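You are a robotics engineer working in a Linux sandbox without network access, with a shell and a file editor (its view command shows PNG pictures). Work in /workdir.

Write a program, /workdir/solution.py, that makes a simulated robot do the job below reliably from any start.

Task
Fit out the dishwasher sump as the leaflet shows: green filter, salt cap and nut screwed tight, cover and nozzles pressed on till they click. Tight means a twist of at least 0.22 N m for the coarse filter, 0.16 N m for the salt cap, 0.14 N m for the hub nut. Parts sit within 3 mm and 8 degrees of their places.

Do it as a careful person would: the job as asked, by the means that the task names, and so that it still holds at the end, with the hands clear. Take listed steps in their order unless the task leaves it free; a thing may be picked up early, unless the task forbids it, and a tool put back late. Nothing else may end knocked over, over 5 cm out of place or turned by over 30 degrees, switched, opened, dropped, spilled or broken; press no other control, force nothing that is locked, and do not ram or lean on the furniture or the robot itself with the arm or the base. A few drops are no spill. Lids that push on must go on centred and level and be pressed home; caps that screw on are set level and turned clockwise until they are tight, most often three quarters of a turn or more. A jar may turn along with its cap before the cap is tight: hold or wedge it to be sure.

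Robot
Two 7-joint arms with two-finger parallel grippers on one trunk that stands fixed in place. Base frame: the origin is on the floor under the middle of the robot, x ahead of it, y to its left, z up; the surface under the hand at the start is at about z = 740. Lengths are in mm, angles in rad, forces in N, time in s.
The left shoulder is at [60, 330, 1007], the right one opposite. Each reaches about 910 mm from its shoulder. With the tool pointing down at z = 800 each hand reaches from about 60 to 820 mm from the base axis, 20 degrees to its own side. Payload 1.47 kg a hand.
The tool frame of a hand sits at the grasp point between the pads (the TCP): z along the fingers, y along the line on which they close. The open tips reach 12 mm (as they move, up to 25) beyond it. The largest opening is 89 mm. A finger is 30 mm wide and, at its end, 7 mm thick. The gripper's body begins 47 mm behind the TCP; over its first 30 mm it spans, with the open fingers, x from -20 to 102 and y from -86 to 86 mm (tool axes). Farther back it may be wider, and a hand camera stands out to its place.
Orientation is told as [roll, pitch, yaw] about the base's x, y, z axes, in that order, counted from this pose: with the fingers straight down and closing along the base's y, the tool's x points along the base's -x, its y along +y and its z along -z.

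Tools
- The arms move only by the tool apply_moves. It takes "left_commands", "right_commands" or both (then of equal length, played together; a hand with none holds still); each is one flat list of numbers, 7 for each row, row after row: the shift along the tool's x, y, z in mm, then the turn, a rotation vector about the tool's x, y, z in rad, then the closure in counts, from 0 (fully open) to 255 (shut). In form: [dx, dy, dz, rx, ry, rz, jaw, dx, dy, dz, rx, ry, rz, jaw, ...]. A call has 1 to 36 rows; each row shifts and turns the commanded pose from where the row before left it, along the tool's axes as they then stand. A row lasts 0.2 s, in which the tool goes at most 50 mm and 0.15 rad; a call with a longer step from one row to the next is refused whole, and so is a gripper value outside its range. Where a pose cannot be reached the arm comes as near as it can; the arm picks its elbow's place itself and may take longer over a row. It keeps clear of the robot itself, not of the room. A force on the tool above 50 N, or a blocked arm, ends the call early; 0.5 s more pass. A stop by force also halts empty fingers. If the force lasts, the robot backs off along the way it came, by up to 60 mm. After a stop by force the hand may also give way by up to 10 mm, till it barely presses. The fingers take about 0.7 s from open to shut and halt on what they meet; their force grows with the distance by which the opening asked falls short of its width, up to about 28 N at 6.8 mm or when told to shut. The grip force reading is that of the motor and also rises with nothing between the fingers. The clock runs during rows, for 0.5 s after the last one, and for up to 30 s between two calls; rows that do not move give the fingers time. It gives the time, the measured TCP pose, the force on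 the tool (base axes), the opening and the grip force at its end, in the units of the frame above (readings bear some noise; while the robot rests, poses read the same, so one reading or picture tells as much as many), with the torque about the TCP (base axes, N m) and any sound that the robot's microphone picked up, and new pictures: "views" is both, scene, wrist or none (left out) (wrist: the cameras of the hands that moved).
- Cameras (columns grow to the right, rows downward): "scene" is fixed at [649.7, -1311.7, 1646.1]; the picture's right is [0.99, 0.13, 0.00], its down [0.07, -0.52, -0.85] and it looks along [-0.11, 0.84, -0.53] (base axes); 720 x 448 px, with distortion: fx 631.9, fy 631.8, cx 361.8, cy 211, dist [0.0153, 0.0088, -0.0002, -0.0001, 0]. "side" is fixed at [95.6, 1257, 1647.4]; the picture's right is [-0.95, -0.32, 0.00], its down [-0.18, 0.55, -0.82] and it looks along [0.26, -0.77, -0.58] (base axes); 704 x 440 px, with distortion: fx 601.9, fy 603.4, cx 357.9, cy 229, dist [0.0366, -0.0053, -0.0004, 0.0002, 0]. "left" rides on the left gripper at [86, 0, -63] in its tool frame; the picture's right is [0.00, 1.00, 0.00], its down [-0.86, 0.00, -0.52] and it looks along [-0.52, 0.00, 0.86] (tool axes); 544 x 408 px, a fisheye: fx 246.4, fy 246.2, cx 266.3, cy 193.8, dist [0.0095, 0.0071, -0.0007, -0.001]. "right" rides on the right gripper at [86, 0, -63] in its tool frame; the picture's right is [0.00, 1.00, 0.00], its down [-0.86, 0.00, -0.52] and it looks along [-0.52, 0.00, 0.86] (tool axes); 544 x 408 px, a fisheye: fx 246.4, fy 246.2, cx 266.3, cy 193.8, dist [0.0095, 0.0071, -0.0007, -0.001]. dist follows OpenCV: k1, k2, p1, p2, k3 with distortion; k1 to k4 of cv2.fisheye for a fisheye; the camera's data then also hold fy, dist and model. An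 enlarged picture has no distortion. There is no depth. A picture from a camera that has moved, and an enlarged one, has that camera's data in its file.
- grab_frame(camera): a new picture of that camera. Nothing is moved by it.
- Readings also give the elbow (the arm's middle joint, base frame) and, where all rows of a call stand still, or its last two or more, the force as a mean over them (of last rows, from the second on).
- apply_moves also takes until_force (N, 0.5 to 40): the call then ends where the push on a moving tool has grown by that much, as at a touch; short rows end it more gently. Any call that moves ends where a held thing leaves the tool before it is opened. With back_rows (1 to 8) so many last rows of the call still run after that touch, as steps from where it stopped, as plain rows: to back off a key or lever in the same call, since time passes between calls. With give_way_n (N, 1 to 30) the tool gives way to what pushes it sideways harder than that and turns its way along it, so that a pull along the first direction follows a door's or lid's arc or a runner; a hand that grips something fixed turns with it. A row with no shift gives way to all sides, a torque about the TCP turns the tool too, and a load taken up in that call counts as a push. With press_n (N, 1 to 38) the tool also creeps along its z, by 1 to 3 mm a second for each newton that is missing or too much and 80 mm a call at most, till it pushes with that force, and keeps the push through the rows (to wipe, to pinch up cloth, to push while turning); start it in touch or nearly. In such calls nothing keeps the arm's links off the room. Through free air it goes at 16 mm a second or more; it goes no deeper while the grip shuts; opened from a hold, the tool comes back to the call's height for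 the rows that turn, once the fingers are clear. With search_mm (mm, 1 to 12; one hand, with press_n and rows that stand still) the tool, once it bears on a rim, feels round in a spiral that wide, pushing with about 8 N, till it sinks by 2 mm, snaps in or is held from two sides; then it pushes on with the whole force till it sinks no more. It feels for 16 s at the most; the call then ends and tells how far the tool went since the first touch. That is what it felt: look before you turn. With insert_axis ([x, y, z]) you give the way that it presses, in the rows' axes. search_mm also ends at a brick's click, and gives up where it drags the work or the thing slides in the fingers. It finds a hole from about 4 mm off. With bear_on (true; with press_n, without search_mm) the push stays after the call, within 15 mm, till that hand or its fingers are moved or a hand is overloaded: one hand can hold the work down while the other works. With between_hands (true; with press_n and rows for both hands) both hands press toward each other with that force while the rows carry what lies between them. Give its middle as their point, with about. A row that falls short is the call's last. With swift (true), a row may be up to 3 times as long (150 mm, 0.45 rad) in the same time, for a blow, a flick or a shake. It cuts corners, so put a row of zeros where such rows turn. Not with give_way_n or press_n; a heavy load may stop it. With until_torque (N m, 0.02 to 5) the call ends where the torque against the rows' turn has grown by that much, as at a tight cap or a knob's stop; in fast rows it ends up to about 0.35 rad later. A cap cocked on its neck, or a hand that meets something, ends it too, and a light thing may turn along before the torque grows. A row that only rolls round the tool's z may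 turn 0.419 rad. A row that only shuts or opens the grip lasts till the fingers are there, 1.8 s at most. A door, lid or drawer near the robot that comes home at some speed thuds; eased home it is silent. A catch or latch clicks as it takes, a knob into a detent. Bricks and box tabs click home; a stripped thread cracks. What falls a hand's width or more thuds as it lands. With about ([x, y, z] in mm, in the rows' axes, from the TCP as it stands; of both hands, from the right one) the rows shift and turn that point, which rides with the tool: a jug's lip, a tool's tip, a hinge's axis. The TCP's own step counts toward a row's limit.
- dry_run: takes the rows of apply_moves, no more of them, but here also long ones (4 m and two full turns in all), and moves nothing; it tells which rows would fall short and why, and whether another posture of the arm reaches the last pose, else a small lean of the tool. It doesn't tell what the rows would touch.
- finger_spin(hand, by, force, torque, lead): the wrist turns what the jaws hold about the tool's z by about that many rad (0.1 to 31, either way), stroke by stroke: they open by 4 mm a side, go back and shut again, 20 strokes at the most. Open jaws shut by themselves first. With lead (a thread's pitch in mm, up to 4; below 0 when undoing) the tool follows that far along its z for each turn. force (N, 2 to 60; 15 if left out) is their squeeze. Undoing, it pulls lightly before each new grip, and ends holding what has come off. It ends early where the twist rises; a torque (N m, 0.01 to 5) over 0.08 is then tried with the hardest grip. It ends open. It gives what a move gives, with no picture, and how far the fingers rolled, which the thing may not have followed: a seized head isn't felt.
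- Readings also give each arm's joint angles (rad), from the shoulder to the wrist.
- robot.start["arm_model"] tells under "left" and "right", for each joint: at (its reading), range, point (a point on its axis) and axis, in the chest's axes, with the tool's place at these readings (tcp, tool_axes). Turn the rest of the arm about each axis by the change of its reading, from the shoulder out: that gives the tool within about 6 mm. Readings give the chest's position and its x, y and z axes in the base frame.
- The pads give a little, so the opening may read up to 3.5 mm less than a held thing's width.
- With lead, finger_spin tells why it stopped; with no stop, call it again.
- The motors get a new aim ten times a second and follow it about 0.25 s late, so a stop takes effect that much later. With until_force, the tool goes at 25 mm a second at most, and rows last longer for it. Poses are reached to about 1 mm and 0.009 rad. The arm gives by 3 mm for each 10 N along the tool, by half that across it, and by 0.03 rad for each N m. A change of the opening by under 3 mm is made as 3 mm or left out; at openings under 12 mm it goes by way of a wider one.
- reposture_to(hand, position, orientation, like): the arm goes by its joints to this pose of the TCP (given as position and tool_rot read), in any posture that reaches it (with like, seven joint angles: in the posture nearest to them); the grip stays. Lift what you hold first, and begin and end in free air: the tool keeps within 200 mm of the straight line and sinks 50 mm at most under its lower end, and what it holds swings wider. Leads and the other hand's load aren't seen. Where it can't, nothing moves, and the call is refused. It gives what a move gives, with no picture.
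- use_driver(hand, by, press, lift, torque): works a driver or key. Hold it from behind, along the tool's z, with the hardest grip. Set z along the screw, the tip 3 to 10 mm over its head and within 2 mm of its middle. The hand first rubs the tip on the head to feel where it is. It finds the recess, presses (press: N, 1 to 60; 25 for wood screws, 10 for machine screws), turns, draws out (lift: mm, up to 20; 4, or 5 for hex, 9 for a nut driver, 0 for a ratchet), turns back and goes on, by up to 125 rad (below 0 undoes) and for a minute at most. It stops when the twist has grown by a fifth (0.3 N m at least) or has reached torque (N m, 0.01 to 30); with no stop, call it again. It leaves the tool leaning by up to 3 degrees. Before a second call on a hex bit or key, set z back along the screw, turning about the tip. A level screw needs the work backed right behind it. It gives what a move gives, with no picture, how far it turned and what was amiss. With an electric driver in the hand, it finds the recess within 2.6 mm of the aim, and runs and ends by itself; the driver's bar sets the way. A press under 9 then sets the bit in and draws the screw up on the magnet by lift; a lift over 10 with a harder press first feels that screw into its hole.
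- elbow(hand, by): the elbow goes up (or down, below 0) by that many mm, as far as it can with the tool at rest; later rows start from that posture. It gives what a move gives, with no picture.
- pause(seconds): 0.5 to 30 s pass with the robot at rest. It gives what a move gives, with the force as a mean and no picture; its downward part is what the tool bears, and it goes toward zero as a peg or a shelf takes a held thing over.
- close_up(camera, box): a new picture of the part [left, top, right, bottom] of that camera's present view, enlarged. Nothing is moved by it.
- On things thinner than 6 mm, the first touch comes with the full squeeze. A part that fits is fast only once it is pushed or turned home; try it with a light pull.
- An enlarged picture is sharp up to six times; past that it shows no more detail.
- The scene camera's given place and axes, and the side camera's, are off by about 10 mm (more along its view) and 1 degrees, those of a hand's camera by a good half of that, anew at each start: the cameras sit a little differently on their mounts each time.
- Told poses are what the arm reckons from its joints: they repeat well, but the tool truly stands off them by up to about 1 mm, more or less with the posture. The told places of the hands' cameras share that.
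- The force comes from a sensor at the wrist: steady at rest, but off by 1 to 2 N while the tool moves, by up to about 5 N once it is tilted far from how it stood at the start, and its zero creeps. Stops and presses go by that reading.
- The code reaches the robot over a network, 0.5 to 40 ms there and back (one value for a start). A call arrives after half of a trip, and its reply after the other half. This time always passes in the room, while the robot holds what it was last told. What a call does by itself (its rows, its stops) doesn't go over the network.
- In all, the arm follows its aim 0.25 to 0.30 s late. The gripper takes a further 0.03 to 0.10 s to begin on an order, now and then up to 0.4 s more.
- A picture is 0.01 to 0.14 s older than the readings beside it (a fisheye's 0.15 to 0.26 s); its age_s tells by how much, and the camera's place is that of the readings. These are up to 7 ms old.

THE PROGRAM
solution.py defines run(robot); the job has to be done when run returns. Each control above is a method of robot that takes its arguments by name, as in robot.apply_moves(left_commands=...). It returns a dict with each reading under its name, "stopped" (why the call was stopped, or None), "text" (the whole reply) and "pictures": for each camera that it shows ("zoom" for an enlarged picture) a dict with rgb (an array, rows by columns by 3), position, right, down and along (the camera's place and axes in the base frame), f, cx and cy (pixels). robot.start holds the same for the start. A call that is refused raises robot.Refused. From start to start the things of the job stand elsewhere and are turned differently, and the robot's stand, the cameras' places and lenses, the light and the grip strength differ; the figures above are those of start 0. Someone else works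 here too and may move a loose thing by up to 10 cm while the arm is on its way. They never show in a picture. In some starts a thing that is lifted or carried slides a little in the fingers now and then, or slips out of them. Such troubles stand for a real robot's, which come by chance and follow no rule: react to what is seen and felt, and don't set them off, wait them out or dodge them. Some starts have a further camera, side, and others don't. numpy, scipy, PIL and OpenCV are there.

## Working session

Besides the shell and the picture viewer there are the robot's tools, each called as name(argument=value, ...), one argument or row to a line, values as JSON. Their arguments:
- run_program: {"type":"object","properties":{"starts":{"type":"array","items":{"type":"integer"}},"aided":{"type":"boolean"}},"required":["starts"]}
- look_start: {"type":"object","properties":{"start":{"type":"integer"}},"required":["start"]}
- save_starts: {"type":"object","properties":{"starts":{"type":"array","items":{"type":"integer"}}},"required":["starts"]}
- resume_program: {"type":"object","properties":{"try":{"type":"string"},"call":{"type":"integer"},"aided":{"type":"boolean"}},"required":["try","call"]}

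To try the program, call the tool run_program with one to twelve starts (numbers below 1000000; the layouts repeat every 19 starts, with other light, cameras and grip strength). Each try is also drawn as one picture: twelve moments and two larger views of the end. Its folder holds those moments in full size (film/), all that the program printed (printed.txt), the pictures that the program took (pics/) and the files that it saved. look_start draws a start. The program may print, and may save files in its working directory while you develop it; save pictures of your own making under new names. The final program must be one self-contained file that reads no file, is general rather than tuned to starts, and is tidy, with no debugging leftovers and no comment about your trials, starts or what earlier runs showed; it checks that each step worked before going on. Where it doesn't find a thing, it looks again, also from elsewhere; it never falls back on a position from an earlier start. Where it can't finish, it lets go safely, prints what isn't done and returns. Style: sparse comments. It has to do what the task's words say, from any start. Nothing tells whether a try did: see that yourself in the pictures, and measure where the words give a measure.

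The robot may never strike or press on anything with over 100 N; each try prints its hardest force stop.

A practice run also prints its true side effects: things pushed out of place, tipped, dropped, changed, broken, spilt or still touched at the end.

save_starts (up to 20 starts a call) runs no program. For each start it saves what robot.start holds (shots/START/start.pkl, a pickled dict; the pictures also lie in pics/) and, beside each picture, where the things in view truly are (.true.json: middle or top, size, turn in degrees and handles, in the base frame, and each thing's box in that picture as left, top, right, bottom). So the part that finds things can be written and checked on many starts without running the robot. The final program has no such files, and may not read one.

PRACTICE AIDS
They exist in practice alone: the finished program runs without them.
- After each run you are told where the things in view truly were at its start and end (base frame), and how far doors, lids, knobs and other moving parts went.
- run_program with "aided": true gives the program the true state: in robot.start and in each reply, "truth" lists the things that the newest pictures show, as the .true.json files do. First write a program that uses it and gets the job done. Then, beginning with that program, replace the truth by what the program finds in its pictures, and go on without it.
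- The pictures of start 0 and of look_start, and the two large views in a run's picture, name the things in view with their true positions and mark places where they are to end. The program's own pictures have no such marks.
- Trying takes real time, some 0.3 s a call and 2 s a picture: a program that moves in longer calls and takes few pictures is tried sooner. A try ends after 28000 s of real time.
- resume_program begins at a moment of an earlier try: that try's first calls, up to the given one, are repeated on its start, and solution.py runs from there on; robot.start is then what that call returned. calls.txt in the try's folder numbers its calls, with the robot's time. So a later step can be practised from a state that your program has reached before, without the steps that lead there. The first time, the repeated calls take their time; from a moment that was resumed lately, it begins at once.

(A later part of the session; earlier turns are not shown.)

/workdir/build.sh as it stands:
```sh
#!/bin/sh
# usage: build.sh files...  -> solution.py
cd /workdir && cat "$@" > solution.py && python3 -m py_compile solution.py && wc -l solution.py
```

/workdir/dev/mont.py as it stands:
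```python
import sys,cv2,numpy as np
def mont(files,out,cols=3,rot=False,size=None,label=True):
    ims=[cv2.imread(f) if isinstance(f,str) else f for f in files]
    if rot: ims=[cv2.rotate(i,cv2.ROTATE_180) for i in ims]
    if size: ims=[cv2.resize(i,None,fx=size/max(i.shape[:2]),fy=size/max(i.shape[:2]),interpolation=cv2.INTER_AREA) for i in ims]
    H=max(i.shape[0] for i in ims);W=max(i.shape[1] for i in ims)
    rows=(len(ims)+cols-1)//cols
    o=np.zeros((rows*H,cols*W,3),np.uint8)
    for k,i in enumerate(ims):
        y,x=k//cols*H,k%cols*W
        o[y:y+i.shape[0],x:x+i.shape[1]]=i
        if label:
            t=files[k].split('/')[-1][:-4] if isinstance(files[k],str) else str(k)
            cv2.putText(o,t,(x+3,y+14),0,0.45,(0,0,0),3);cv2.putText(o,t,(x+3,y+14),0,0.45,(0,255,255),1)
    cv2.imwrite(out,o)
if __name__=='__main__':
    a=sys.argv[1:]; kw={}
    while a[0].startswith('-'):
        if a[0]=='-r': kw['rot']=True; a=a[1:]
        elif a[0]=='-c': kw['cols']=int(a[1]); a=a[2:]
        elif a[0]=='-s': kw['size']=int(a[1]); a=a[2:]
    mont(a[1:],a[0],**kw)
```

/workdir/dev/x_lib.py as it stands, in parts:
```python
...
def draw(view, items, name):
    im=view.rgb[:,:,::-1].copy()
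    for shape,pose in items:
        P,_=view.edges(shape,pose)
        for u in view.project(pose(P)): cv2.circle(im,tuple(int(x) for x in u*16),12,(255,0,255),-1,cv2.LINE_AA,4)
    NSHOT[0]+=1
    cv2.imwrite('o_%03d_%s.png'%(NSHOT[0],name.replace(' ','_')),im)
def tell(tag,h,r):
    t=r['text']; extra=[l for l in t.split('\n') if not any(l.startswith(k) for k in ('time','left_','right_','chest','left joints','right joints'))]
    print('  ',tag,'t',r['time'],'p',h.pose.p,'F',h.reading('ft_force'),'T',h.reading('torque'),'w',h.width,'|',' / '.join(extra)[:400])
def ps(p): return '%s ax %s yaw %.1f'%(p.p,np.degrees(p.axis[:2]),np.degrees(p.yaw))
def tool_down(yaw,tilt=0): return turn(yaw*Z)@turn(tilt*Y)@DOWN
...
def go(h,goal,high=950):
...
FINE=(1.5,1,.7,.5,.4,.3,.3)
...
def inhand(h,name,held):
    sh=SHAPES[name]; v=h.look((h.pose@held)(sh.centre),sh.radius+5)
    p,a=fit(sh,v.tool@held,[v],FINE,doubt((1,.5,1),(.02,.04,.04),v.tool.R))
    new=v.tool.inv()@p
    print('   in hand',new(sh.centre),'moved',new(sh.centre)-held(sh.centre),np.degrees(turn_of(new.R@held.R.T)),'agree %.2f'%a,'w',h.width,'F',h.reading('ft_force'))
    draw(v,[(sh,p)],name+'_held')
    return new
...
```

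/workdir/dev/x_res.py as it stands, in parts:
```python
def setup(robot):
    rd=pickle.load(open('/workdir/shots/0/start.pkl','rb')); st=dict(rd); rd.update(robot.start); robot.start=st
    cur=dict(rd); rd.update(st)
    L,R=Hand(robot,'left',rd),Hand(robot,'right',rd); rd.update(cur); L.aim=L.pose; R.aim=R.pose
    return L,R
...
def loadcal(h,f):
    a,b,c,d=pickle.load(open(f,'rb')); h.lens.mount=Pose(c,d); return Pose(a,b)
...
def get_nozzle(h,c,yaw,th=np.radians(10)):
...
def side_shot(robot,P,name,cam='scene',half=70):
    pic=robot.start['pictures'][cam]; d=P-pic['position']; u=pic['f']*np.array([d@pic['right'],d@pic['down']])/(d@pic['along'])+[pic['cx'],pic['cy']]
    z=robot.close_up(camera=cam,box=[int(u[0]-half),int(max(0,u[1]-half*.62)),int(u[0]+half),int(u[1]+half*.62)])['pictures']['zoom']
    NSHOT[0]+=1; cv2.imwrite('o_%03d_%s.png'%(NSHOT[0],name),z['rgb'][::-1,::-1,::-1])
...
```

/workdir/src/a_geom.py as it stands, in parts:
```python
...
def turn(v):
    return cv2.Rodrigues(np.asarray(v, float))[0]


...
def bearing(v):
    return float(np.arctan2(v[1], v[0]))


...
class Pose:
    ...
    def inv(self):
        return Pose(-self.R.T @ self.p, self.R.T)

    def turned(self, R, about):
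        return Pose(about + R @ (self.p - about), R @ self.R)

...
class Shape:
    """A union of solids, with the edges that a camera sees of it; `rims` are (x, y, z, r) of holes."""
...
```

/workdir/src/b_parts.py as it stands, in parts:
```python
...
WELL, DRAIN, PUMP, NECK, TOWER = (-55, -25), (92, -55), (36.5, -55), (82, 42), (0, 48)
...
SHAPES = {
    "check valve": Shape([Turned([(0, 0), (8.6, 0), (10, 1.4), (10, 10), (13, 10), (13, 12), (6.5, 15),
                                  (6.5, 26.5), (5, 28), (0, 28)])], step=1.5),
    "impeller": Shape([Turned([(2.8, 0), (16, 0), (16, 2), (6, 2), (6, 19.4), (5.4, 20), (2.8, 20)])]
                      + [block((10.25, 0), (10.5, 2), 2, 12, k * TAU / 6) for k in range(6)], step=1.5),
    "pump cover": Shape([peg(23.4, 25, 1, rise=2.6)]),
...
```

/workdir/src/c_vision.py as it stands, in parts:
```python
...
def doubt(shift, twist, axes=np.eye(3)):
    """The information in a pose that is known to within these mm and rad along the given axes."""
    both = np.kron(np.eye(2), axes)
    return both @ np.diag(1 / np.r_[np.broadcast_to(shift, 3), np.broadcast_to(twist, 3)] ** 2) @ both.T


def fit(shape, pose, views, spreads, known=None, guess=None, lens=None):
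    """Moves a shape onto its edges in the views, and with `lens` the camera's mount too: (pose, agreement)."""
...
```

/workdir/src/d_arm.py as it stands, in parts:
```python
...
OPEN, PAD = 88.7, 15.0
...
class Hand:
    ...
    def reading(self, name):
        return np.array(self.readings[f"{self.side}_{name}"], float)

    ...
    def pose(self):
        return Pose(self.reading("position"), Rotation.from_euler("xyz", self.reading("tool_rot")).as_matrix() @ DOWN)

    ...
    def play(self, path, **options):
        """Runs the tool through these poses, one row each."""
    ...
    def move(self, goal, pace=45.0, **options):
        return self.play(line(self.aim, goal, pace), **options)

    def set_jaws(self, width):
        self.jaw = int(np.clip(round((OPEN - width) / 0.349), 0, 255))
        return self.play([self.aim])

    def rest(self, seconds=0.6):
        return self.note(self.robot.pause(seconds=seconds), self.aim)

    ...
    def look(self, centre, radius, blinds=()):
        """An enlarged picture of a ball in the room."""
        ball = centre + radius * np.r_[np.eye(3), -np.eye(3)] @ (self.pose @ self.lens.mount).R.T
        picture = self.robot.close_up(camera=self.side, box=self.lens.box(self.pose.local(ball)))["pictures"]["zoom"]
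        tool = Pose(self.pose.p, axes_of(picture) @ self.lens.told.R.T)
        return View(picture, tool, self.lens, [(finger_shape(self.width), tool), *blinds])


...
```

```bash
cd /workdir && head -20 runs/024_start0/printed.txt | cut -c1-150;  ./py dev/mont.py -c 4 -s 400 /tmp/m.png runs/024_start0/o_*
```

```text
noz [575.34 -24.44 852.7 ] ax [-0.17  0.36] yaw -89.8 0.7883695428749893
   shut t 638.3 p [558.6 -25.9 879.1] F [-0.8 -0.5  0.2] T [0.01 0.04 0.03] w 18.0 | 
   pull t 639.0 p [558.3 -26.  880. ] F [-1.  -0.5  0.2] T [0.01 0.04 0.03] w 18.0 | 
   pull t 639.8 p [558.4 -26.  882.2] F [-0.8 -0.6  0.1] T [0.01 0.02 0.04] w 18.0 | 
   pull t 640.6 p [559.5 -25.9 883.2] F [-0.9 -0.6 -0.1] T [ 0.01 -0.01  0.03] w 18.0 | 
   pull t 641.3 p [559.6 -26.  884.6] F [-1.  -0.6 -0.1] T [ 0.01 -0.01  0.04] w 18.0 | 
   pull t 642.1 p [559.6 -25.9 886.8] F [-0.9 -0.7  0. ] T [0.02 0.01 0.04] w 18.0 | 
   pull t 642.8 p [559.6 -26.  887.7] F [-0.9 -0.8 -0.1] T [0.01 0.   0.07] w 18.0 | 
   pull t 643.6 p [559.2 -25.9 889.6] F [-0.9 -0.6 -0.1] T [0.02 0.01 0.03] w 18.0 | 
nozzle at [373.32 -47.35 748.86] ax [25.69 51.22] yaw -26.7 agree 0.79
   descend t 667.9 p [385.4 -23.7 767.2] F [-0.3 -0.2  0. ] T [ 0.04 -0.03 -0.02] w 30.4 | 
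   closed t 668.8 p [385.4 -23.7 767.2] F [-0.1 -0.1  0. ] T [ 0.03 -0.01 -0.03] w 18.0 | 
   in hand [-13.66   0.26  18.13] moved [ 0.58  0.42 -1.28] [-0.   -0.03 -0.17] agree 0.77 w 18.0 F [-0.3 -0.3  0. ]
   in hand [-13.2    0.29  17.73] moved [ 0.46  0.03 -0.41] [-0.    0.22 -0.1 ] agree 0.76 w 18.0 F [-0.7 -0.5  0. ]
hole [ 95.9   45.35 117.52] ax [-0.08  0.18] yaw 0.0 0.5762304609267634
step [ 0.56  0.09 11.34] [-0.7 -0.6  0. ] [0.03 0.01 0.05]
step [0.56 0.09 9.94] [-0.7 -0.5  0. ] [0.02 0.02 0.02]
step [0.56 0.29 8.54] [-0.7 -0.6  0.1] [0.01 0.03 0.04]
step [0.56 0.39 7.54] [-0.8 -0.6  0. ] [0.02 0.03 0.05]
step [0.46 0.49 6.44] [-1.  -0.6  0.2] [0.02 0.05 0.04]
```

View /tmp/m.png

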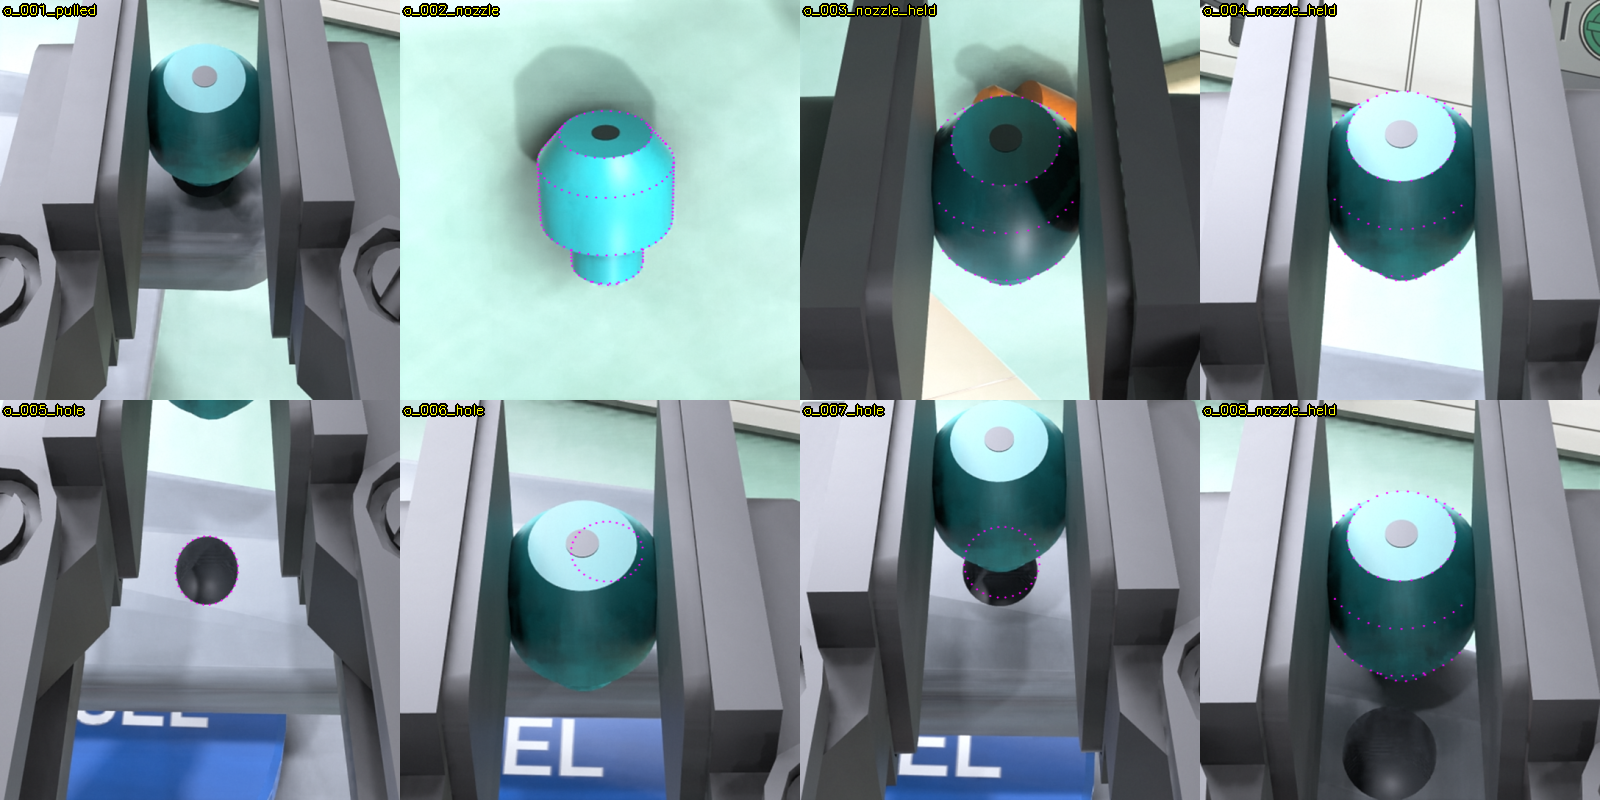

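```bash
cd /workdir && cat > dev/x2.py <<'E'
def run(robot):
    L,R=setup(robot); L=R; R.jaw=174
    sump=loadcal(R,'/workdir/runs/013_start0/cal_right.pkl')
    L.move(L.aim+50*Z); L.set_jaws(0)
    goal=Pose((575.3,-24.4,874+24),tool_down(0))
    go(L,goal+20*Z,960); L.move(goal+2*Z,5)
    for k in range(22):
        r=L.move(L.aim+-1.25*Z); print('step',L.pose.p-goal.p,L.reading('ft_force'),L.reading('torque'))
        if 'heard' in r['text'] or L.reading('ft_force')[2]>34: break
    side_shot(robot,goal.p-40*Z+[-40,60,0],'scene')
    L.move(goal+30*Z,5); L.set_jaws(30); L.rest()
    seat=Pose((575.3,-24.4,852.5))
    v=L.look(seat.p+11*Z,30); p,s=fit(SHAPES['nozzle'],seat,[v],(3,2,2)+FINE,doubt((3,3,.5),.01)); print('noz',ps(p),s); draw(v,[(SHAPES['nozzle'],p)],'noz')
    goal=Pose(p.p+(11+25)*Z,goal.R); L.move(goal,5); L.set_jaws(0); tell('shut',L,L.readings)
    for k in range(8):
        r=L.move(L.aim+1.5*Z); print('pull',L.pose.p-goal.p,L.reading('ft_force'))
        if L.reading('ft_force')[2]<-3: break
    L.move(goal); L.set_jaws(28); L.move(L.aim+35*Z); L.rest()
E
./build.sh src/a_geom.py src/b_parts.py src/c_vision.py src/d_arm.py dev/x_lib.py dev/x_res.py dev/x2.py
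```

```text
722 solution.py
```

resume_program(
  try="022_start0",
  call=503,
)

```text
start 0: the program ran to its end; ended at 684 s after 49 calls; force stops 0; side effects: none; picture: runs/025_start0/film.png
truly, at the start (base frame, mm): dishwasher sump middle [515.0, 110.0, 805.0], turned -90.0 degrees; pump impeller middle [676.0, 383.0, 758.0], turned 147.0 degrees; check valve middle [649.0, 221.0, 754.0], turned 51.0 degrees; sieve plate middle [626.0, 493.0, 764.0], turned -82.0 degrees; fine filter middle [508.0, 548.0, 778.0], turned -13.0 degrees; bearing ring middle [524.0, -235.0, 757.0], turned -94.0 degrees; spare spray arm middle [539.0, -348.0, 756.0], turned 16.0 degrees; pump cover middle [529.0, 288.0, 757.0], turned 19.0 degrees; coarse filter middle [499.0, 429.0, 778.0], turned -89.0 degrees; salt cap middle [351.0, 430.0, 756.0], turned 144.0 degrees; hub nut middle [650.0, -142.0, 756.0], turned -112.0 degrees; orange nozzle middle [352.0, -96.0, 749.0], turned 29.0 degrees; teal nozzle middle [444.0, -60.0, 749.0], turned 103.0 degrees; teal nozzle middle [526.0, -45.0, 749.0], turned -3.0 degrees; teal nozzle middle [498.0, -159.0, 757.0], turned -150.0 degrees; teal nozzle middle [378.0, -37.0, 749.0], turned 153.0 degrees
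truly, at the end (base frame, mm): dishwasher sump middle [516.0, 110.0, 805.0], turned -90.0 degrees; check valve middle [473.0, 19.0, 804.0], turned 50.0 degrees; sieve plate middle [503.0, 165.0, 809.0], turned -90.0 degrees; fine filter middle [503.0, 165.0, 784.0], turned -2.0 degrees; spare spray arm middle [576.0, 110.0, 853.0], turned -91.0 degrees; pump cover middle [473.0, 74.0, 813.0], turned 17.0 degrees; coarse filter middle [503.0, 165.0, 804.0], turned -79.0 degrees; salt cap middle [570.0, 28.0, 809.0], turned -86.0 degrees; hub nut middle [576.0, 110.0, 870.0], turned -102.0 degrees; orange nozzle middle [352.0, -96.0, 749.0], turned 29.0 degrees; teal nozzle middle [444.0, -60.0, 749.0], turned 103.0 degrees; teal nozzle middle [526.0, -45.0, 749.0], turned -3.0 degrees; teal nozzle middle [574.0, -25.0, 863.0], turned 161.0 degrees; teal nozzle middle [378.0, -37.0, 749.0], turned 153.0 degrees; orange nozzle middle [321.0, 30.0, 749.0], turned -35.0 degrees; spare sump leaflet middle [829.0, 54.0, 873.0], turned -99.0 degrees
step [0.3 0.2 0.9] [-0.4 -0.3  0.1] [ 0.05 -0.04 -0.03]
step [-0.1  0.1 -0.5] [-0.3 -0.2  0. ] [ 0.03 -0.04 -0.02]
step [ 0.3  0.3 -1.6] [-0.4 -0.3  0.2] [ 0.03 -0.05 -0.03]
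step [-0.1  0.2 -2.7] [-0.3 -0.3  0.2] [ 0.04 -0.03 -0.03]
step [ 0.2  0.2 -3.6] [-0.2 -0.4  0.4] [ 0.07 -0.03 -0.03]
step [ 0.2 -0.1 -4.5] [-0.1 -0.5  0.8] [ 0.07 -0.02 -0.03]
step [ 0.6  0.1 -5.5] [-0.2 -0.8  2.3] [ 0.05 -0.02 -0.03]
step [ 0.7  0.2 -6. ] [-0.3 -0.8  3.4] [ 0.05 -0.02 -0.02]
step [ 0.4  0.2 -6.4] [ 0.3 -0.7  4.5] [ 0.06 -0.03 -0.06]
step [ 0.7  0.2 -6.5] [-0.6 -1.2  5.1] [ 0.04  0.   -0.01]
step [ 0.7  0.1 -6.8] [-0.1 -1.1  6.3] [ 0.05 -0.02 -0.04]
step [ 0.7  0.  -7.2] [-0.3 -1.3  7.3] [ 0.06 -0.02 -0.03]
step [ 1.   0.  -7.5] [-0.8 -1.7  9. ] [ 0.05 -0.01  0.01]
step [ 1.2  0.1 -7.5] [-1.  -1.9 10.1] [ 0.05 -0.01  0.02]
step [ 1.8  0.3 -7.9] [-1.2 -2.2 11.4] [0.04 0.   0.03]
step [ 1.9  0.3 -8.2] [-0.7 -2.  12.4] [ 0.04 -0.02  0.01]
step [ 2.2  0.2 -8.4] [-1.  -2.4 13.6] [ 0.05 -0.01  0.03]
step [ 2.8  0.2 -8.5] [-1.4 -2.8 15. ] [0.05 0.   0.05]
step [ 3.   0.2 -8.7] [-1.  -2.6 16.1] [ 0.04 -0.02  0.03]
step [ 3.5 -0.1 -8.9] [-1.3 -3.1 17.3] [ 0.05 -0.01  0.04]
step [ 3.6 -0.1 -9.1] [-0.7 -2.9 18.3] [ 0.05 -0.02  0.01]
step [ 3.9 -0.1 -9.3] [-1.  -3.3 19.7] [ 0.05 -0.01  0.03]
noz [572.71 -24.67 852.6 ] ax [-0.09  0.17] yaw -0.0 0.7450769276112456
   shut t 674.2 p [572.5 -24.7 887.8] F [-0.3 -0.2  0.1] T [ 0.03 -0.04 -0.03] w 18.0 | 
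pull [-0.51 -0.43  0.7 ] [-0.3 -0.5  0. ]
pull [-0.31 -0.33  2.5 ] [-0.2 -0.2  0. ]
pull [-0.31 -0.13  3.4 ] [-0.3 -0.2  0. ]
pull [ 0.39 -0.13  5.6 ] [-0.3 -0.1 -0.1]
pull [-0.01 -0.03  7.5 ] [ 0.  -0.1 -0.1]
pull [-0.01  0.17  8.3 ] [-0.3 -0.2  0. ]
pull [ 0.09 -0.13  9.8 ] [-0.2 -0.2  0. ]
pull [ 0.09 -0.23 11.8 ] [-0.2 -0.3 -0.1]
```

```bash
cd /workdir && python3 - <<'E'
s=open('dev/x2.py').read()
a=s.index("    for k in range(22):"); b=s.index("    side_shot")
s=s[:a]+"""    r=L.move(L.aim+-12*Z,3,until_force=3); print('touch',L.pose.p-goal.p,L.reading('ft_force'))
    for f in (20,24,27,30,33,36,38):
        r=L.play([L.aim]*10,press_n=f); print('press',f,L.pose.p-goal.p,L.reading('ft_force'),r['text'].split('\\n')[0][:200])
        if 'heard' in r['text'] or L.pose.p[2]<goal.p[2]-15: break
"""+s[b:]
open('dev/x2.py','w').write(s)
E
./build.sh src/a_geom.py src/b_parts.py src/c_vision.py src/d_arm.py dev/x_lib.py dev/x_res.py dev/x2.py
```

```text
723 solution.py
```

resume_program(
  try="022_start0",
  call=503,
)

```text
start 0: the program ran to its end; ended at 686 s after 35 calls; force stops 0; side effects: none; picture: runs/026_start0/film.png
truly, at the start (base frame, mm): dishwasher sump middle [515.0, 110.0, 805.0], turned -90.0 degrees; pump impeller middle [676.0, 383.0, 758.0], turned 147.0 degrees; check valve middle [649.0, 221.0, 754.0], turned 51.0 degrees; sieve plate middle [626.0, 493.0, 764.0], turned -82.0 degrees; fine filter middle [508.0, 548.0, 778.0], turned -13.0 degrees; bearing ring middle [524.0, -235.0, 757.0], turned -94.0 degrees; spare spray arm middle [539.0, -348.0, 756.0], turned 16.0 degrees; pump cover middle [529.0, 288.0, 757.0], turned 19.0 degrees; coarse filter middle [499.0, 429.0, 778.0], turned -89.0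 degrees; salt cap middle [351.0, 430.0, 756.0], turned 144.0 degrees; hub nut middle [650.0, -142.0, 756.0], turned -112.0 degrees; orange nozzle middle [352.0, -96.0, 749.0], turned 29.0 degrees; teal nozzle middle [444.0, -60.0, 749.0], turned 103.0 degrees; teal nozzle middle [526.0, -45.0, 749.0], turned -3.0 degrees; teal nozzle middle [498.0, -159.0, 757.0], turned -150.0 degrees; teal nozzle middle [378.0, -37.0, 749.0], turned 153.0 degrees
truly, at the end (base frame, mm): dishwasher sump middle [516.0, 110.0, 805.0], turned -90.0 degrees; check valve middle [473.0, 19.0, 804.0], turned 50.0 degrees; sieve plate middle [503.0, 165.0, 809.0], turned -90.0 degrees; fine filter middle [503.0, 165.0, 784.0], turned -2.0 degrees; spare spray arm middle [576.0, 111.0, 853.0], turned -94.0 degrees; pump cover middle [473.0, 75.0, 813.0], turned 17.0 degrees; coarse filter middle [503.0, 165.0, 804.0], turned -79.0 degrees; salt cap middle [570.0, 28.0, 809.0], turned -86.0 degrees; hub nut middle [576.0, 110.0, 870.0], turned -104.0 degrees; orange nozzle middle [352.0, -96.0, 749.0], turned 29.0 degrees; teal nozzle middle [444.0, -60.0, 749.0], turned 103.0 degrees; teal nozzle middle [526.0, -45.0, 749.0], turned -3.0 degrees; teal nozzle middle [567.0, -24.0, 863.0], turned 162.0 degrees; teal nozzle middle [378.0, -37.0, 749.0], turned 153.0 degrees; orange nozzle middle [321.0, 30.0, 749.0], turned -35.0 degrees; spare sump leaflet middle [829.0, 54.0, 873.0], turned -99.0 degrees
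touch [ 0.7 -0.3 -5.2] [-0.3 -0.6  1.7]
press 20 [ 4.3 -0.6 -9.4] [-1.  -4.8 19.7] time: 654.4
press 24 [  5.1  -0.6 -10.2] [-0.4 -5.1 23.3] time: 656.9
press 27 [  6.1  -0.3 -10.6] [-0.7 -5.5 26.7] time: 659.5
press 30 [  7.6  -0.3 -11. ] [-1.4 -6.4 30.4] time: 662.0
press 33 [  8.2  -0.3 -11.3] [-0.3 -6.4 32.5] time: 664.6
press 36 [  9.2  -0.5 -11.7] [-0.7 -7.1 35.8] time: 667.2
press 38 [ 10.   -0.2 -12.2] [-0.7 -7.4 38.1] time: 669.7
noz [573.91 -23.12 852.69] ax [-0.51 -0.31] yaw -0.0 0.261621156288467
   shut t 676.8 p [573.8 -23.5 889.7] F [-0.2 -0.1  0. ] T [ 0.01 -0.02 -0.04] w 18.0 | 
pull [-0.21 -0.28  2.01] [-0.1 -0.3  0. ]
pull [-0.11 -0.08  3.21] [-0.2 -0.2 -0.1]
pull [-0.31 -0.28  5.81] [-0.2 -0.1  0.1]
pull [-0.31 -0.28  6.81] [-0.2 -0.3 -0.1]
pull [-0.11 -0.18  8.01] [-0.3 -0.2  0. ]
pull [-0.21 -0.18 10.11] [-0.3 -0.2  0. ]
pull [-0.21 -0.38 11.21] [-0.2 -0.1 -0.1]
pull [-0.31 -0.08 12.41] [-0.3 -0.1 -0.2]
```

```bash
cd /workdir && cat > dev/x2.py <<'E'
def run(robot):
    L,R=setup(robot); L=R; R.jaw=134
    sump=loadcal(R,'/workdir/runs/013_start0/cal_right.pkl'); L.set_jaws(OPEN)
    arm=sump@Pose((*TOWER,105))
    held=get_nozzle(L,(494,-160,757),-167,np.radians(4))
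    seat=arm@Pose((95,0,7)); b=0.1
    goal=seat@held.inv(); goal=goal.turned(turn((b-bearing(goal.axis))*Z),seat.p)
    HOLE=Shape([],[(0,0,9,5.2)]); N=SHAPES['nozzle']
    go(L,goal+26*Z+[-65,0,0],960); L.rest(); v1=L.look(seat.p+9*Z,25,[(N,L.pose@held)]); held=inhand(L,'nozzle',held)
    L.move(goal+30*Z+[5,0,0]); L.rest(); v2=L.look(seat.p+9*Z,25,[(N,L.pose@held)])
    seat,s=fit(HOLE,seat,[v1,v2],(3,2,2)+FINE,doubt(4,.005)); print('hole',ps(sump.inv()@seat),s); draw(v1,[(HOLE,seat)],'hole'); draw(v2,[(HOLE,seat)],'hole')
    goal=seat@held.inv(); goal=goal.turned(turn((b-bearing(goal.axis))*Z),seat.p)
    L.move(goal+12*Z,10); L.rest(); draw(L.look(seat.p+9*Z,25),[(HOLE,seat)],'hole')
    L.move(goal+4*Z,2)
    for k in range(26):
        r=L.move(L.aim+-1.25*Z); print('step',L.pose.p-goal.p,L.reading('ft_force'),L.reading('torque'))
        if 'heard' in r['text'] or L.reading('ft_force')[2]>22: break
    held=inhand(L,'nozzle',held)
    for k in range(14):
        r=L.move(L.aim+2.5*Z); print('pull',L.pose.p-goal.p,L.reading('ft_force'))
        if L.reading('ft_force')[2]<-3 or L.pose.p[2]>goal.p[2]+6: break
    L.move(L.aim+-6*Z); L.set_jaws(28); L.move(L.aim+35*Z); L.rest()
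E
./build.sh src/a_geom.py src/b_parts.py src/c_vision.py src/d_arm.py dev/x_lib.py dev/x_res.py dev/x2.py
```

```text
726 solution.py
```

resume_program(
  try="016_start0",
  call=450,
)

```text
start 0: the program ran to its end; ended at 652 s after 70 calls; force stops 0; side effects: none; picture: runs/027_start0/film.png
truly, at the start (base frame, mm): dishwasher sump middle [515.0, 110.0, 805.0], turned -90.0 degrees; pump impeller middle [676.0, 383.0, 758.0], turned 147.0 degrees; check valve middle [649.0, 221.0, 754.0], turned 51.0 degrees; sieve plate middle [626.0, 493.0, 764.0], turned -82.0 degrees; fine filter middle [508.0, 548.0, 778.0], turned -13.0 degrees; bearing ring middle [524.0, -235.0, 757.0], turned -94.0 degrees; spare spray arm middle [539.0, -348.0, 756.0], turned 16.0 degrees; pump cover middle [529.0, 288.0, 757.0], turned 19.0 degrees; coarse filter middle [499.0, 429.0, 778.0], turned -89.0 degrees; salt cap middle [351.0, 430.0, 756.0], turned 144.0 degrees; hub nut middle [650.0, -142.0, 756.0], turned -112.0 degrees; orange nozzle middle [352.0, -96.0, 749.0], turned 29.0 degrees; teal nozzle middle [444.0, -60.0, 749.0], turned 103.0 degrees; teal nozzle middle [526.0, -45.0, 749.0], turned -3.0 degrees; teal nozzle middle [498.0, -159.0, 757.0], turned -150.0 degrees; teal nozzle middle [378.0, -37.0, 749.0], turned 153.0 degrees
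truly, at the end (base frame, mm): dishwasher sump middle [516.0, 110.0, 805.0], turned -90.0 degrees; check valve middle [473.0, 19.0, 804.0], turned 50.0 degrees; sieve plate middle [503.0, 165.0, 809.0], turned -90.0 degrees; fine filter middle [503.0, 165.0, 784.0], turned -2.0 degrees; spare spray arm middle [576.0, 110.0, 853.0], turned -88.0 degrees; pump cover middle [473.0, 74.0, 813.0], turned 17.0 degrees; coarse filter middle [503.0, 165.0, 804.0], turned -79.0 degrees; salt cap middle [570.0, 28.0, 809.0], turned -86.0 degrees; hub nut middle [576.0, 110.0, 870.0], turned -102.0 degrees; orange nozzle middle [352.0, -96.0, 749.0], turned 29.0 degrees; teal nozzle middle [444.0, -60.0, 749.0], turned 103.0 degrees; teal nozzle middle [526.0, -45.0, 749.0], turned -3.0 degrees; teal nozzle middle [575.0, 15.0, 868.0], turned 148.0 degrees; teal nozzle middle [378.0, -37.0, 749.0], turned 153.0 degrees; orange nozzle middle [321.0, 30.0, 749.0], turned -35.0 degrees; spare sump leaflet middle [829.0, 54.0, 873.0], turned -99.0 degrees
yaw 13.4 agree 0.77
   descend t 602.3 p [ 490.6 -144.8  775.2] F [-0.2 -0.5  0. ] T [ 0.07 -0.03 -0.03] w 30.4 | 
   closed t 603.5 p [ 490.7 -144.8  775.4] F [-0.3 -0.4  0.4] T [ 0.06 -0.04 -0.02] w 18.0 | 
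   in hand [-13.35   0.25  18.87] moved [ 0.35  0.17 -0.37] [ 0.   -0.02  0.14] agree 0.77 w 18.0 F [-0.3 -0.4  0.1]
   in hand [-12.94   0.27  18.48] moved [ 0.41  0.02 -0.39] [-0.    0.2  -0.11] agree 0.77 w 18.0 F [-0.8 -0.7  0. ]
hole [ 95.28  46.87 112.31] ax [ 0.04 -0.53] yaw 0.0 0.9283893520739727
step [ 0.69 -0.65  5.17] [-1.  -1.1  3.6] [ 0.01 -0.03  0.03]
step [ 0.69 -0.65  4.97] [-0.8 -1.2  4.6] [ 0.02 -0.06  0.05]
step [ 0.59 -0.65  4.67] [-1.1 -1.6  6.2] [ 0.02 -0.11  0.04]
step [ 1.09 -0.65  4.37] [-1.5 -2.   7.8] [ 0.01 -0.12  0.04]
step [ 1.79 -0.75  4.37] [-1.6 -2.2  9. ] [ 0.01 -0.13  0.04]
step [ 1.99 -0.75  4.17] [-1.1 -2.2 10.1] [ 0.02 -0.16  0.04]
step [ 2.29 -0.55  3.67] [-2.  -2.9 12.6] [ 0.01 -0.21  0.01]
step [ 2.59 -0.55  3.67] [-1.3 -2.6 12.4] [ 0.02 -0.22  0.02]
step [ 2.99 -0.45  3.47] [-1.6 -2.9 14.7] [ 0.03 -0.26  0.  ]
step [ 3.39 -0.35  3.27] [-1.8 -3.3 16.2] [ 0.03 -0.27  0.  ]
step [ 3.59 -0.45  3.07] [-1.2 -3.2 17.5] [ 0.03 -0.3   0.  ]
step [ 3.79 -0.35  2.97] [-1.6 -3.6 18.9] [ 0.03 -0.33 -0.01]
step [ 4.19 -0.45  2.77] [-2.  -4.  20.5] [ 0.03 -0.35 -0.01]
step [ 3.99 -0.25  1.97] [-1.5 -3.9 20.8] [ 0.04 -0.37  0.  ]
step [ 3.79 -0.35 -0.13] [-2.8 -4.3 19.8] [ 0.04 -0.39 -0.01]
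step [ 2.79 -0.35 -2.83] [-2.9 -4.2 18.4] [ 0.05 -0.35  0.  ]
step [ 1.79 -0.65 -6.13] [-2.1 -2.6 14.4] [ 0.17 -0.63  0.01]
step [ 1.79 -0.65 -5.93] [-3.  -4.  16.8] [ 0.21 -0.33  0.01]
step [ 1.89 -0.65 -6.13] [-3.4 -4.5 18.3] [ 0.22 -0.33  0.05]
step [ 2.09 -0.65 -6.33] [-4.  -5.  19.7] [ 0.25 -0.36  0.09]
step [ 2.29 -0.65 -6.43] [-4.5 -5.4 21. ] [ 0.27 -0.39  0.1 ]
step [ 2.69 -0.75 -6.33] [-5.2 -6.2 23. ] [ 0.28 -0.32  0.13]
   in hand [-11.15   1.03  15.67] moved [ 1.79  0.77 -2.81] [-0.18 -0.69 -4.86] agree 0.48 w 17.7 F [-5.2 -6.2 23. ]
pull [ 2.69 -0.75 -6.13] [-2.6 -4.2 19.6]
pull [ 2.69 -0.75 -5.83] [-1.3 -3.2 16.7]
pull [ 2.69 -0.55 -5.53] [-1.6 -2.9 14.3]
pull [ 2.69 -0.55 -5.03] [ 0.  -1.5 10.1]
pull [ 2.29 -0.65 -4.63] [ 0.8 -0.9  7.5]
pull [ 1.19 -0.75 -4.13] [ 0.6 -0.6  5.1]
pull [-0.21 -0.65 -3.53] [-0.3 -0.7  2.8]
pull [-0.31 -0.85 -2.73] [-0.8 -0.5  0.5]
pull [-0.51 -0.75 -0.33] [-0.9 -0.4  0. ]
pull [-0.51 -0.95  2.57] [-0.8 -0.7 -0.1]
pull [-0.41 -0.75  4.87] [-0.9 -0.6  0.1]
pull [-0.41 -0.85  7.77] [-0.9 -0.5  0. ]
```

```bash
cd /workdir && head -22 runs/027_start0/printed.txt | cut -c1-150
```

```text
nozzle at [ 496.79 -170.05  757.17] ax [-13.2   55.75] yaw 13.4 agree 0.77
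   descend t 602.3 p [ 490.6 -144.8  775.2] F [-0.2 -0.5  0. ] T [ 0.07 -0.03 -0.03] w 30.4 | 
   closed t 603.5 p [ 490.7 -144.8  775.4] F [-0.3 -0.4  0.4] T [ 0.06 -0.04 -0.02] w 18.0 | 
   in hand [-13.35   0.25  18.87] moved [ 0.35  0.17 -0.37] [ 0.   -0.02  0.14] agree 0.77 w 18.0 F [-0.3 -0.4  0.1]
   in hand [-12.94   0.27  18.48] moved [ 0.41  0.02 -0.39] [-0.    0.2  -0.11] agree 0.77 w 18.0 F [-0.8 -0.7  0. ]
hole [ 95.28  46.87 112.31] ax [ 0.04 -0.53] yaw 0.0 0.9283893520739727
step [ 0.69 -0.65  5.17] [-1.  -1.1  3.6] [ 0.01 -0.03  0.03]
step [ 0.69 -0.65  4.97] [-0.8 -1.2  4.6] [ 0.02 -0.06  0.05]
step [ 0.59 -0.65  4.67] [-1.1 -1.6  6.2] [ 0.02 -0.11  0.04]
step [ 1.09 -0.65  4.37] [-1.5 -2.   7.8] [ 0.01 -0.12  0.04]
step [ 1.79 -0.75  4.37] [-1.6 -2.2  9. ] [ 0.01 -0.13  0.04]
step [ 1.99 -0.75  4.17] [-1.1 -2.2 10.1] [ 0.02 -0.16  0.04]
step [ 2.29 -0.55  3.67] [-2.  -2.9 12.6] [ 0.01 -0.21  0.01]
step [ 2.59 -0.55  3.67] [-1.3 -2.6 12.4] [ 0.02 -0.22  0.02]
step [ 2.99 -0.45  3.47] [-1.6 -2.9 14.7] [ 0.03 -0.26  0.  ]
step [ 3.39 -0.35  3.27] [-1.8 -3.3 16.2] [ 0.03 -0.27  0.  ]
step [ 3.59 -0.45  3.07] [-1.2 -3.2 17.5] [ 0.03 -0.3   0.  ]
step [ 3.79 -0.35  2.97] [-1.6 -3.6 18.9] [ 0.03 -0.33 -0.01]
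step [ 4.19 -0.45  2.77] [-2.  -4.  20.5] [ 0.03 -0.35 -0.01]
step [ 3.99 -0.25  1.97] [-1.5 -3.9 20.8] [ 0.04 -0.37  0.  ]
step [ 3.79 -0.35 -0.13] [-2.8 -4.3 19.8] [ 0.04 -0.39 -0.01]
step [ 2.79 -0.35 -2.83] [-2.9 -4.2 18.4] [ 0.05 -0.35  0.  ]
```

```bash
cd /workdir && ./py dev/mont.py -c 3 -s 520 /tmp/m.png runs/027_start0/o_00[2-7]*
```

```text
(no output)
```

View /tmp/m.png

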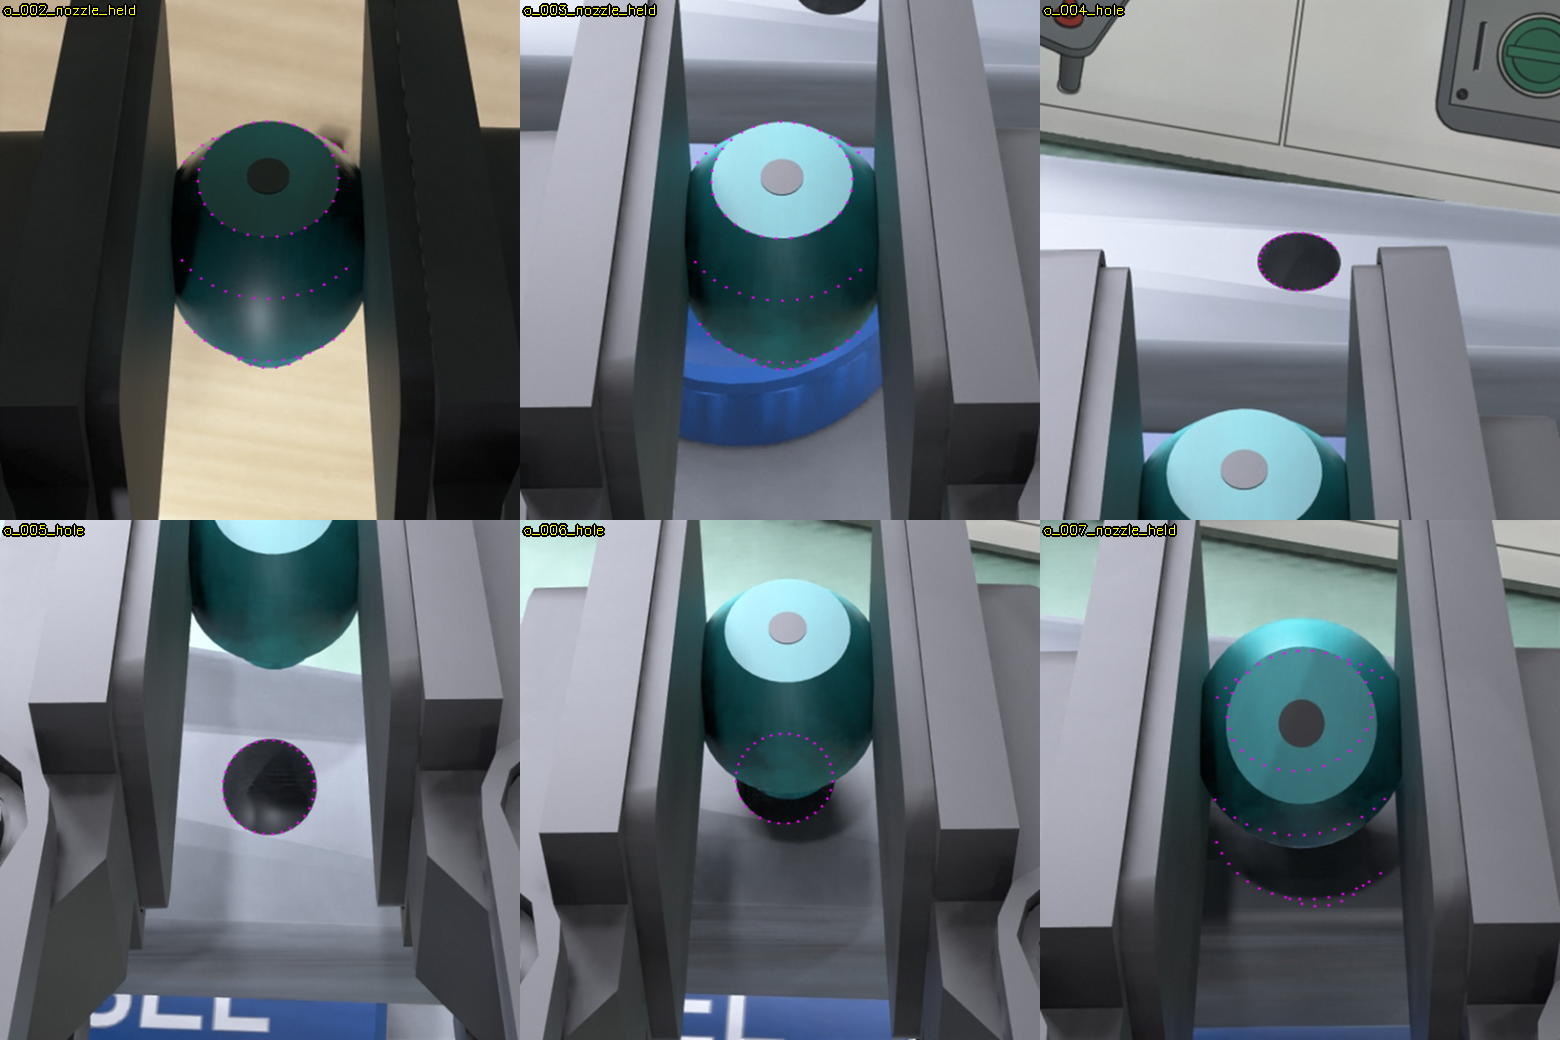

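```bash
cd /workdir && cat > dev/x2.py <<'E'
def steer(L,goal,dz,gain=0.9):
    e=(goal.p-L.pose.p)*[1,1,0]; a=L.aim+(gain*e+dz*Z)
    r=L.play([a]); L.aim=a; return r
def run(robot):
    L,R=setup(robot); L=R; R.jaw=134
    sump=loadcal(R,'/workdir/runs/013_start0/cal_right.pkl'); L.set_jaws(OPEN)
    arm=sump@Pose((*TOWER,105))
    global inhand
    ih=inhand
    def inhand(h,name,held):
        ih(h,name,held); return Pose(held.p*[1,0,1]+[0,.25,0],held.R)
    held=get_nozzle(L,(494,-160,757),-167,np.radians(4))
    seat=arm@Pose((95,0,7)); b=0.1
    goal=seat@held.inv(); goal=goal.turned(turn((b-bearing(goal.axis))*Z),seat.p)
    HOLE=Shape([],[(0,0,9,5.2)]); N=SHAPES['nozzle']
    go(L,goal+26*Z+[-65,0,0],960); L.rest(); v1=L.look(seat.p+9*Z,25,[(N,L.pose@held)])
    L.move(goal+30*Z+[5,0,0]); L.rest(); v2=L.look(seat.p+9*Z,25,[(N,L.pose@held)])
    seat,s=fit(HOLE,seat,[v1,v2],(3,2,2)+FINE,doubt(4,.005)); print('hole',ps(sump.inv()@seat),s)
    goal=seat@held.inv(); goal=goal.turned(turn((b-bearing(goal.axis))*Z),seat.p)
    L.move(goal+17*Z,10)
    for k in range(40):
        r=steer(L,goal,-1.5); print('step',L.pose.p-goal.p,L.reading('ft_force'),L.reading('torque'))
        if 'heard' in r['text'] or L.reading('ft_force')[2]>18: break
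    ih(L,'nozzle',held)
    for k in range(14):
        r=steer(L,goal,3); print('pull',L.pose.p-goal.p,L.reading('ft_force'))
        if L.reading('ft_force')[2]<-3 or L.pose.p[2]>goal.p[2]+6: break
    L.move(L.aim+-6*Z); L.set_jaws(28); L.move(L.aim+35*Z); L.rest()
E
./build.sh src/a_geom.py src/b_parts.py src/c_vision.py src/d_arm.py dev/x_lib.py dev/x_res.py dev/x2.py
```

```text
732 solution.py
```

resume_program(
  try="016_start0",
  call=450,
)

```text
start 0: the program ran to its end; ended at 644 s after 59 calls; force stops 0; side effects: none; picture: runs/028_start0/film.png
truly, at the start (base frame, mm): dishwasher sump middle [515.0, 110.0, 805.0], turned -90.0 degrees; pump impeller middle [676.0, 383.0, 758.0], turned 147.0 degrees; check valve middle [649.0, 221.0, 754.0], turned 51.0 degrees; sieve plate middle [626.0, 493.0, 764.0], turned -82.0 degrees; fine filter middle [508.0, 548.0, 778.0], turned -13.0 degrees; bearing ring middle [524.0, -235.0, 757.0], turned -94.0 degrees; spare spray arm middle [539.0, -348.0, 756.0], turned 16.0 degrees; pump cover middle [529.0, 288.0, 757.0], turned 19.0 degrees; coarse filter middle [499.0, 429.0, 778.0], turned -89.0 degrees; salt cap middle [351.0, 430.0, 756.0], turned 144.0 degrees; hub nut middle [650.0, -142.0, 756.0], turned -112.0 degrees; orange nozzle middle [352.0, -96.0, 749.0], turned 29.0 degrees; teal nozzle middle [444.0, -60.0, 749.0], turned 103.0 degrees; teal nozzle middle [526.0, -45.0, 749.0], turned -3.0 degrees; teal nozzle middle [498.0, -159.0, 757.0], turned -150.0 degrees; teal nozzle middle [378.0, -37.0, 749.0], turned 153.0 degrees
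truly, at the end (base frame, mm): dishwasher sump middle [516.0, 110.0, 805.0], turned -90.0 degrees; check valve middle [473.0, 19.0, 804.0], turned 50.0 degrees; sieve plate middle [503.0, 165.0, 809.0], turned -90.0 degrees; fine filter middle [503.0, 165.0, 784.0], turned -2.0 degrees; spare spray arm middle [576.0, 110.0, 853.0], turned -97.0 degrees; pump cover middle [473.0, 74.0, 813.0], turned 17.0 degrees; coarse filter middle [503.0, 165.0, 804.0], turned -79.0 degrees; salt cap middle [570.0, 28.0, 809.0], turned -86.0 degrees; hub nut middle [576.0, 110.0, 870.0], turned -102.0 degrees; orange nozzle middle [352.0, -96.0, 749.0], turned 29.0 degrees; teal nozzle middle [444.0, -60.0, 749.0], turned 103.0 degrees; teal nozzle middle [526.0, -45.0, 749.0], turned -3.0 degrees; teal nozzle middle [517.0, 10.0, 809.0], turned 124.0 degrees; teal nozzle middle [378.0, -37.0, 749.0], turned 153.0 degrees; orange nozzle middle [321.0, 30.0, 749.0], turned -35.0 degrees; spare sump leaflet middle [829.0, 54.0, 873.0], turned -99.0 degrees
nozzle at [ 496.83 -170.    757.24] ax [-13.13  55.77] yaw 13.2 agree 0.77
   descend t 601.8 p [ 491.2 -143.6  775.5] F [-0.1 -0.5  0.1] T [ 0.07 -0.02 -0.02] w 30.4 | 
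   closed t 603.0 p [ 491.2 -143.7  775.4] F [-0.2 -0.4  0.2] T [ 0.06 -0.02 -0.02] w 17.7 | 
   in hand [-14.38   0.38  16.92] moved [ 0.28  0.9  -2.26] [-0.01 -0.13 -0.5 ] agree 0.76 w 17.7 F [-0.2 -0.4  0. ]
hole [ 95.45  46.74 112.53] ax [ 0.04 -0.48] yaw 0.0 0.8900260184120186
step [ 0.35  0.33 15.96] [-0.7 -0.6  0.1] [0.01 0.04 0.06]
step [ 0.25  0.33 14.06] [-0.8 -0.5  0. ] [0.02 0.03 0.04]
step [-0.65  0.03 12.76] [-0.9 -0.8  0.1] [0.01 0.03 0.08]
step [ 0.65 -1.07  9.96] [-0.9 -0.8 -0.4] [ 0.02 -0.03  0.07]
step [0.35 0.53 9.06] [-0.9 -0.6  0.1] [0.01 0.03 0.04]
step [-0.65  0.13  8.16] [-0.8 -0.6  0.1] [0.   0.02 0.04]
step [ 0.35 -0.67  6.96] [-0.8 -0.7  0.1] [0.01 0.01 0.04]
step [0.15 0.43 5.26] [-0.8 -0.9  1. ] [0.01 0.01 0.04]
step [-0.35  0.43  4.46] [-0.7 -0.5  2.4] [ 0.03 -0.02  0.06]
step [-0.15  0.33  3.96] [-1.  -0.2  4.4] [0.04 0.   0.09]
step [0.15 0.43 3.56] [-1.4 -0.6  6.7] [ 0.03 -0.04  0.05]
step [0.95 0.43 3.46] [-2.  -1.   8.4] [ 0.03 -0.05  0.06]
step [0.75 0.23 3.36] [-0.3  0.6  9.1] [ 0.07 -0.1   0.08]
step [0.45 0.23 3.16] [-0.6  0.3 10.4] [ 0.07 -0.12  0.07]
step [0.15 0.23 2.86] [-1.3 -0.5 13.3] [ 0.06 -0.14  0.07]
step [0.35 0.23 2.66] [-1.6 -0.8 14.7] [ 0.06 -0.16  0.04]
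step [0.25 0.23 2.56] [-0.9 -0.8 15.7] [ 0.06 -0.17  0.08]
step [ 0.75 -0.07  1.96] [-0.7 -0.9 17.3] [ 0.06 -0.21  0.05]
step [1.15 0.23 1.26] [ 0.5 -0.4 17.9] [ 0.07 -0.22  0.05]
step [0.35 0.13 0.86] [ 1.7 -0.1 18.1] [ 0.09 -0.28  0.07]
   in hand [-13.63   0.22  16.57] moved [ 1.03 -0.06 -2.6 ] [-0.02 -6.42  0.07] agree 0.77 w 17.7 F [ 1.7 -0.1 18.1]
pull [-0.85  0.23  1.16] [ 1.8  1.8 14.6]
pull [-1.35  0.23  1.36] [ 0.4  1.4 12.9]
pull [-1.55  0.23  1.86] [-0.5  2.4  9.2]
pull [-1.75  0.03  2.46] [-0.5  3.1  5.3]
pull [-0.75 -0.77  3.06] [-1.   2.4  2.8]
pull [ 1.65 -2.57  5.66] [-0.7 -0.7 -0.2]
pull [-0.25 -0.07  8.36] [-1.  -0.6  0.1]
```

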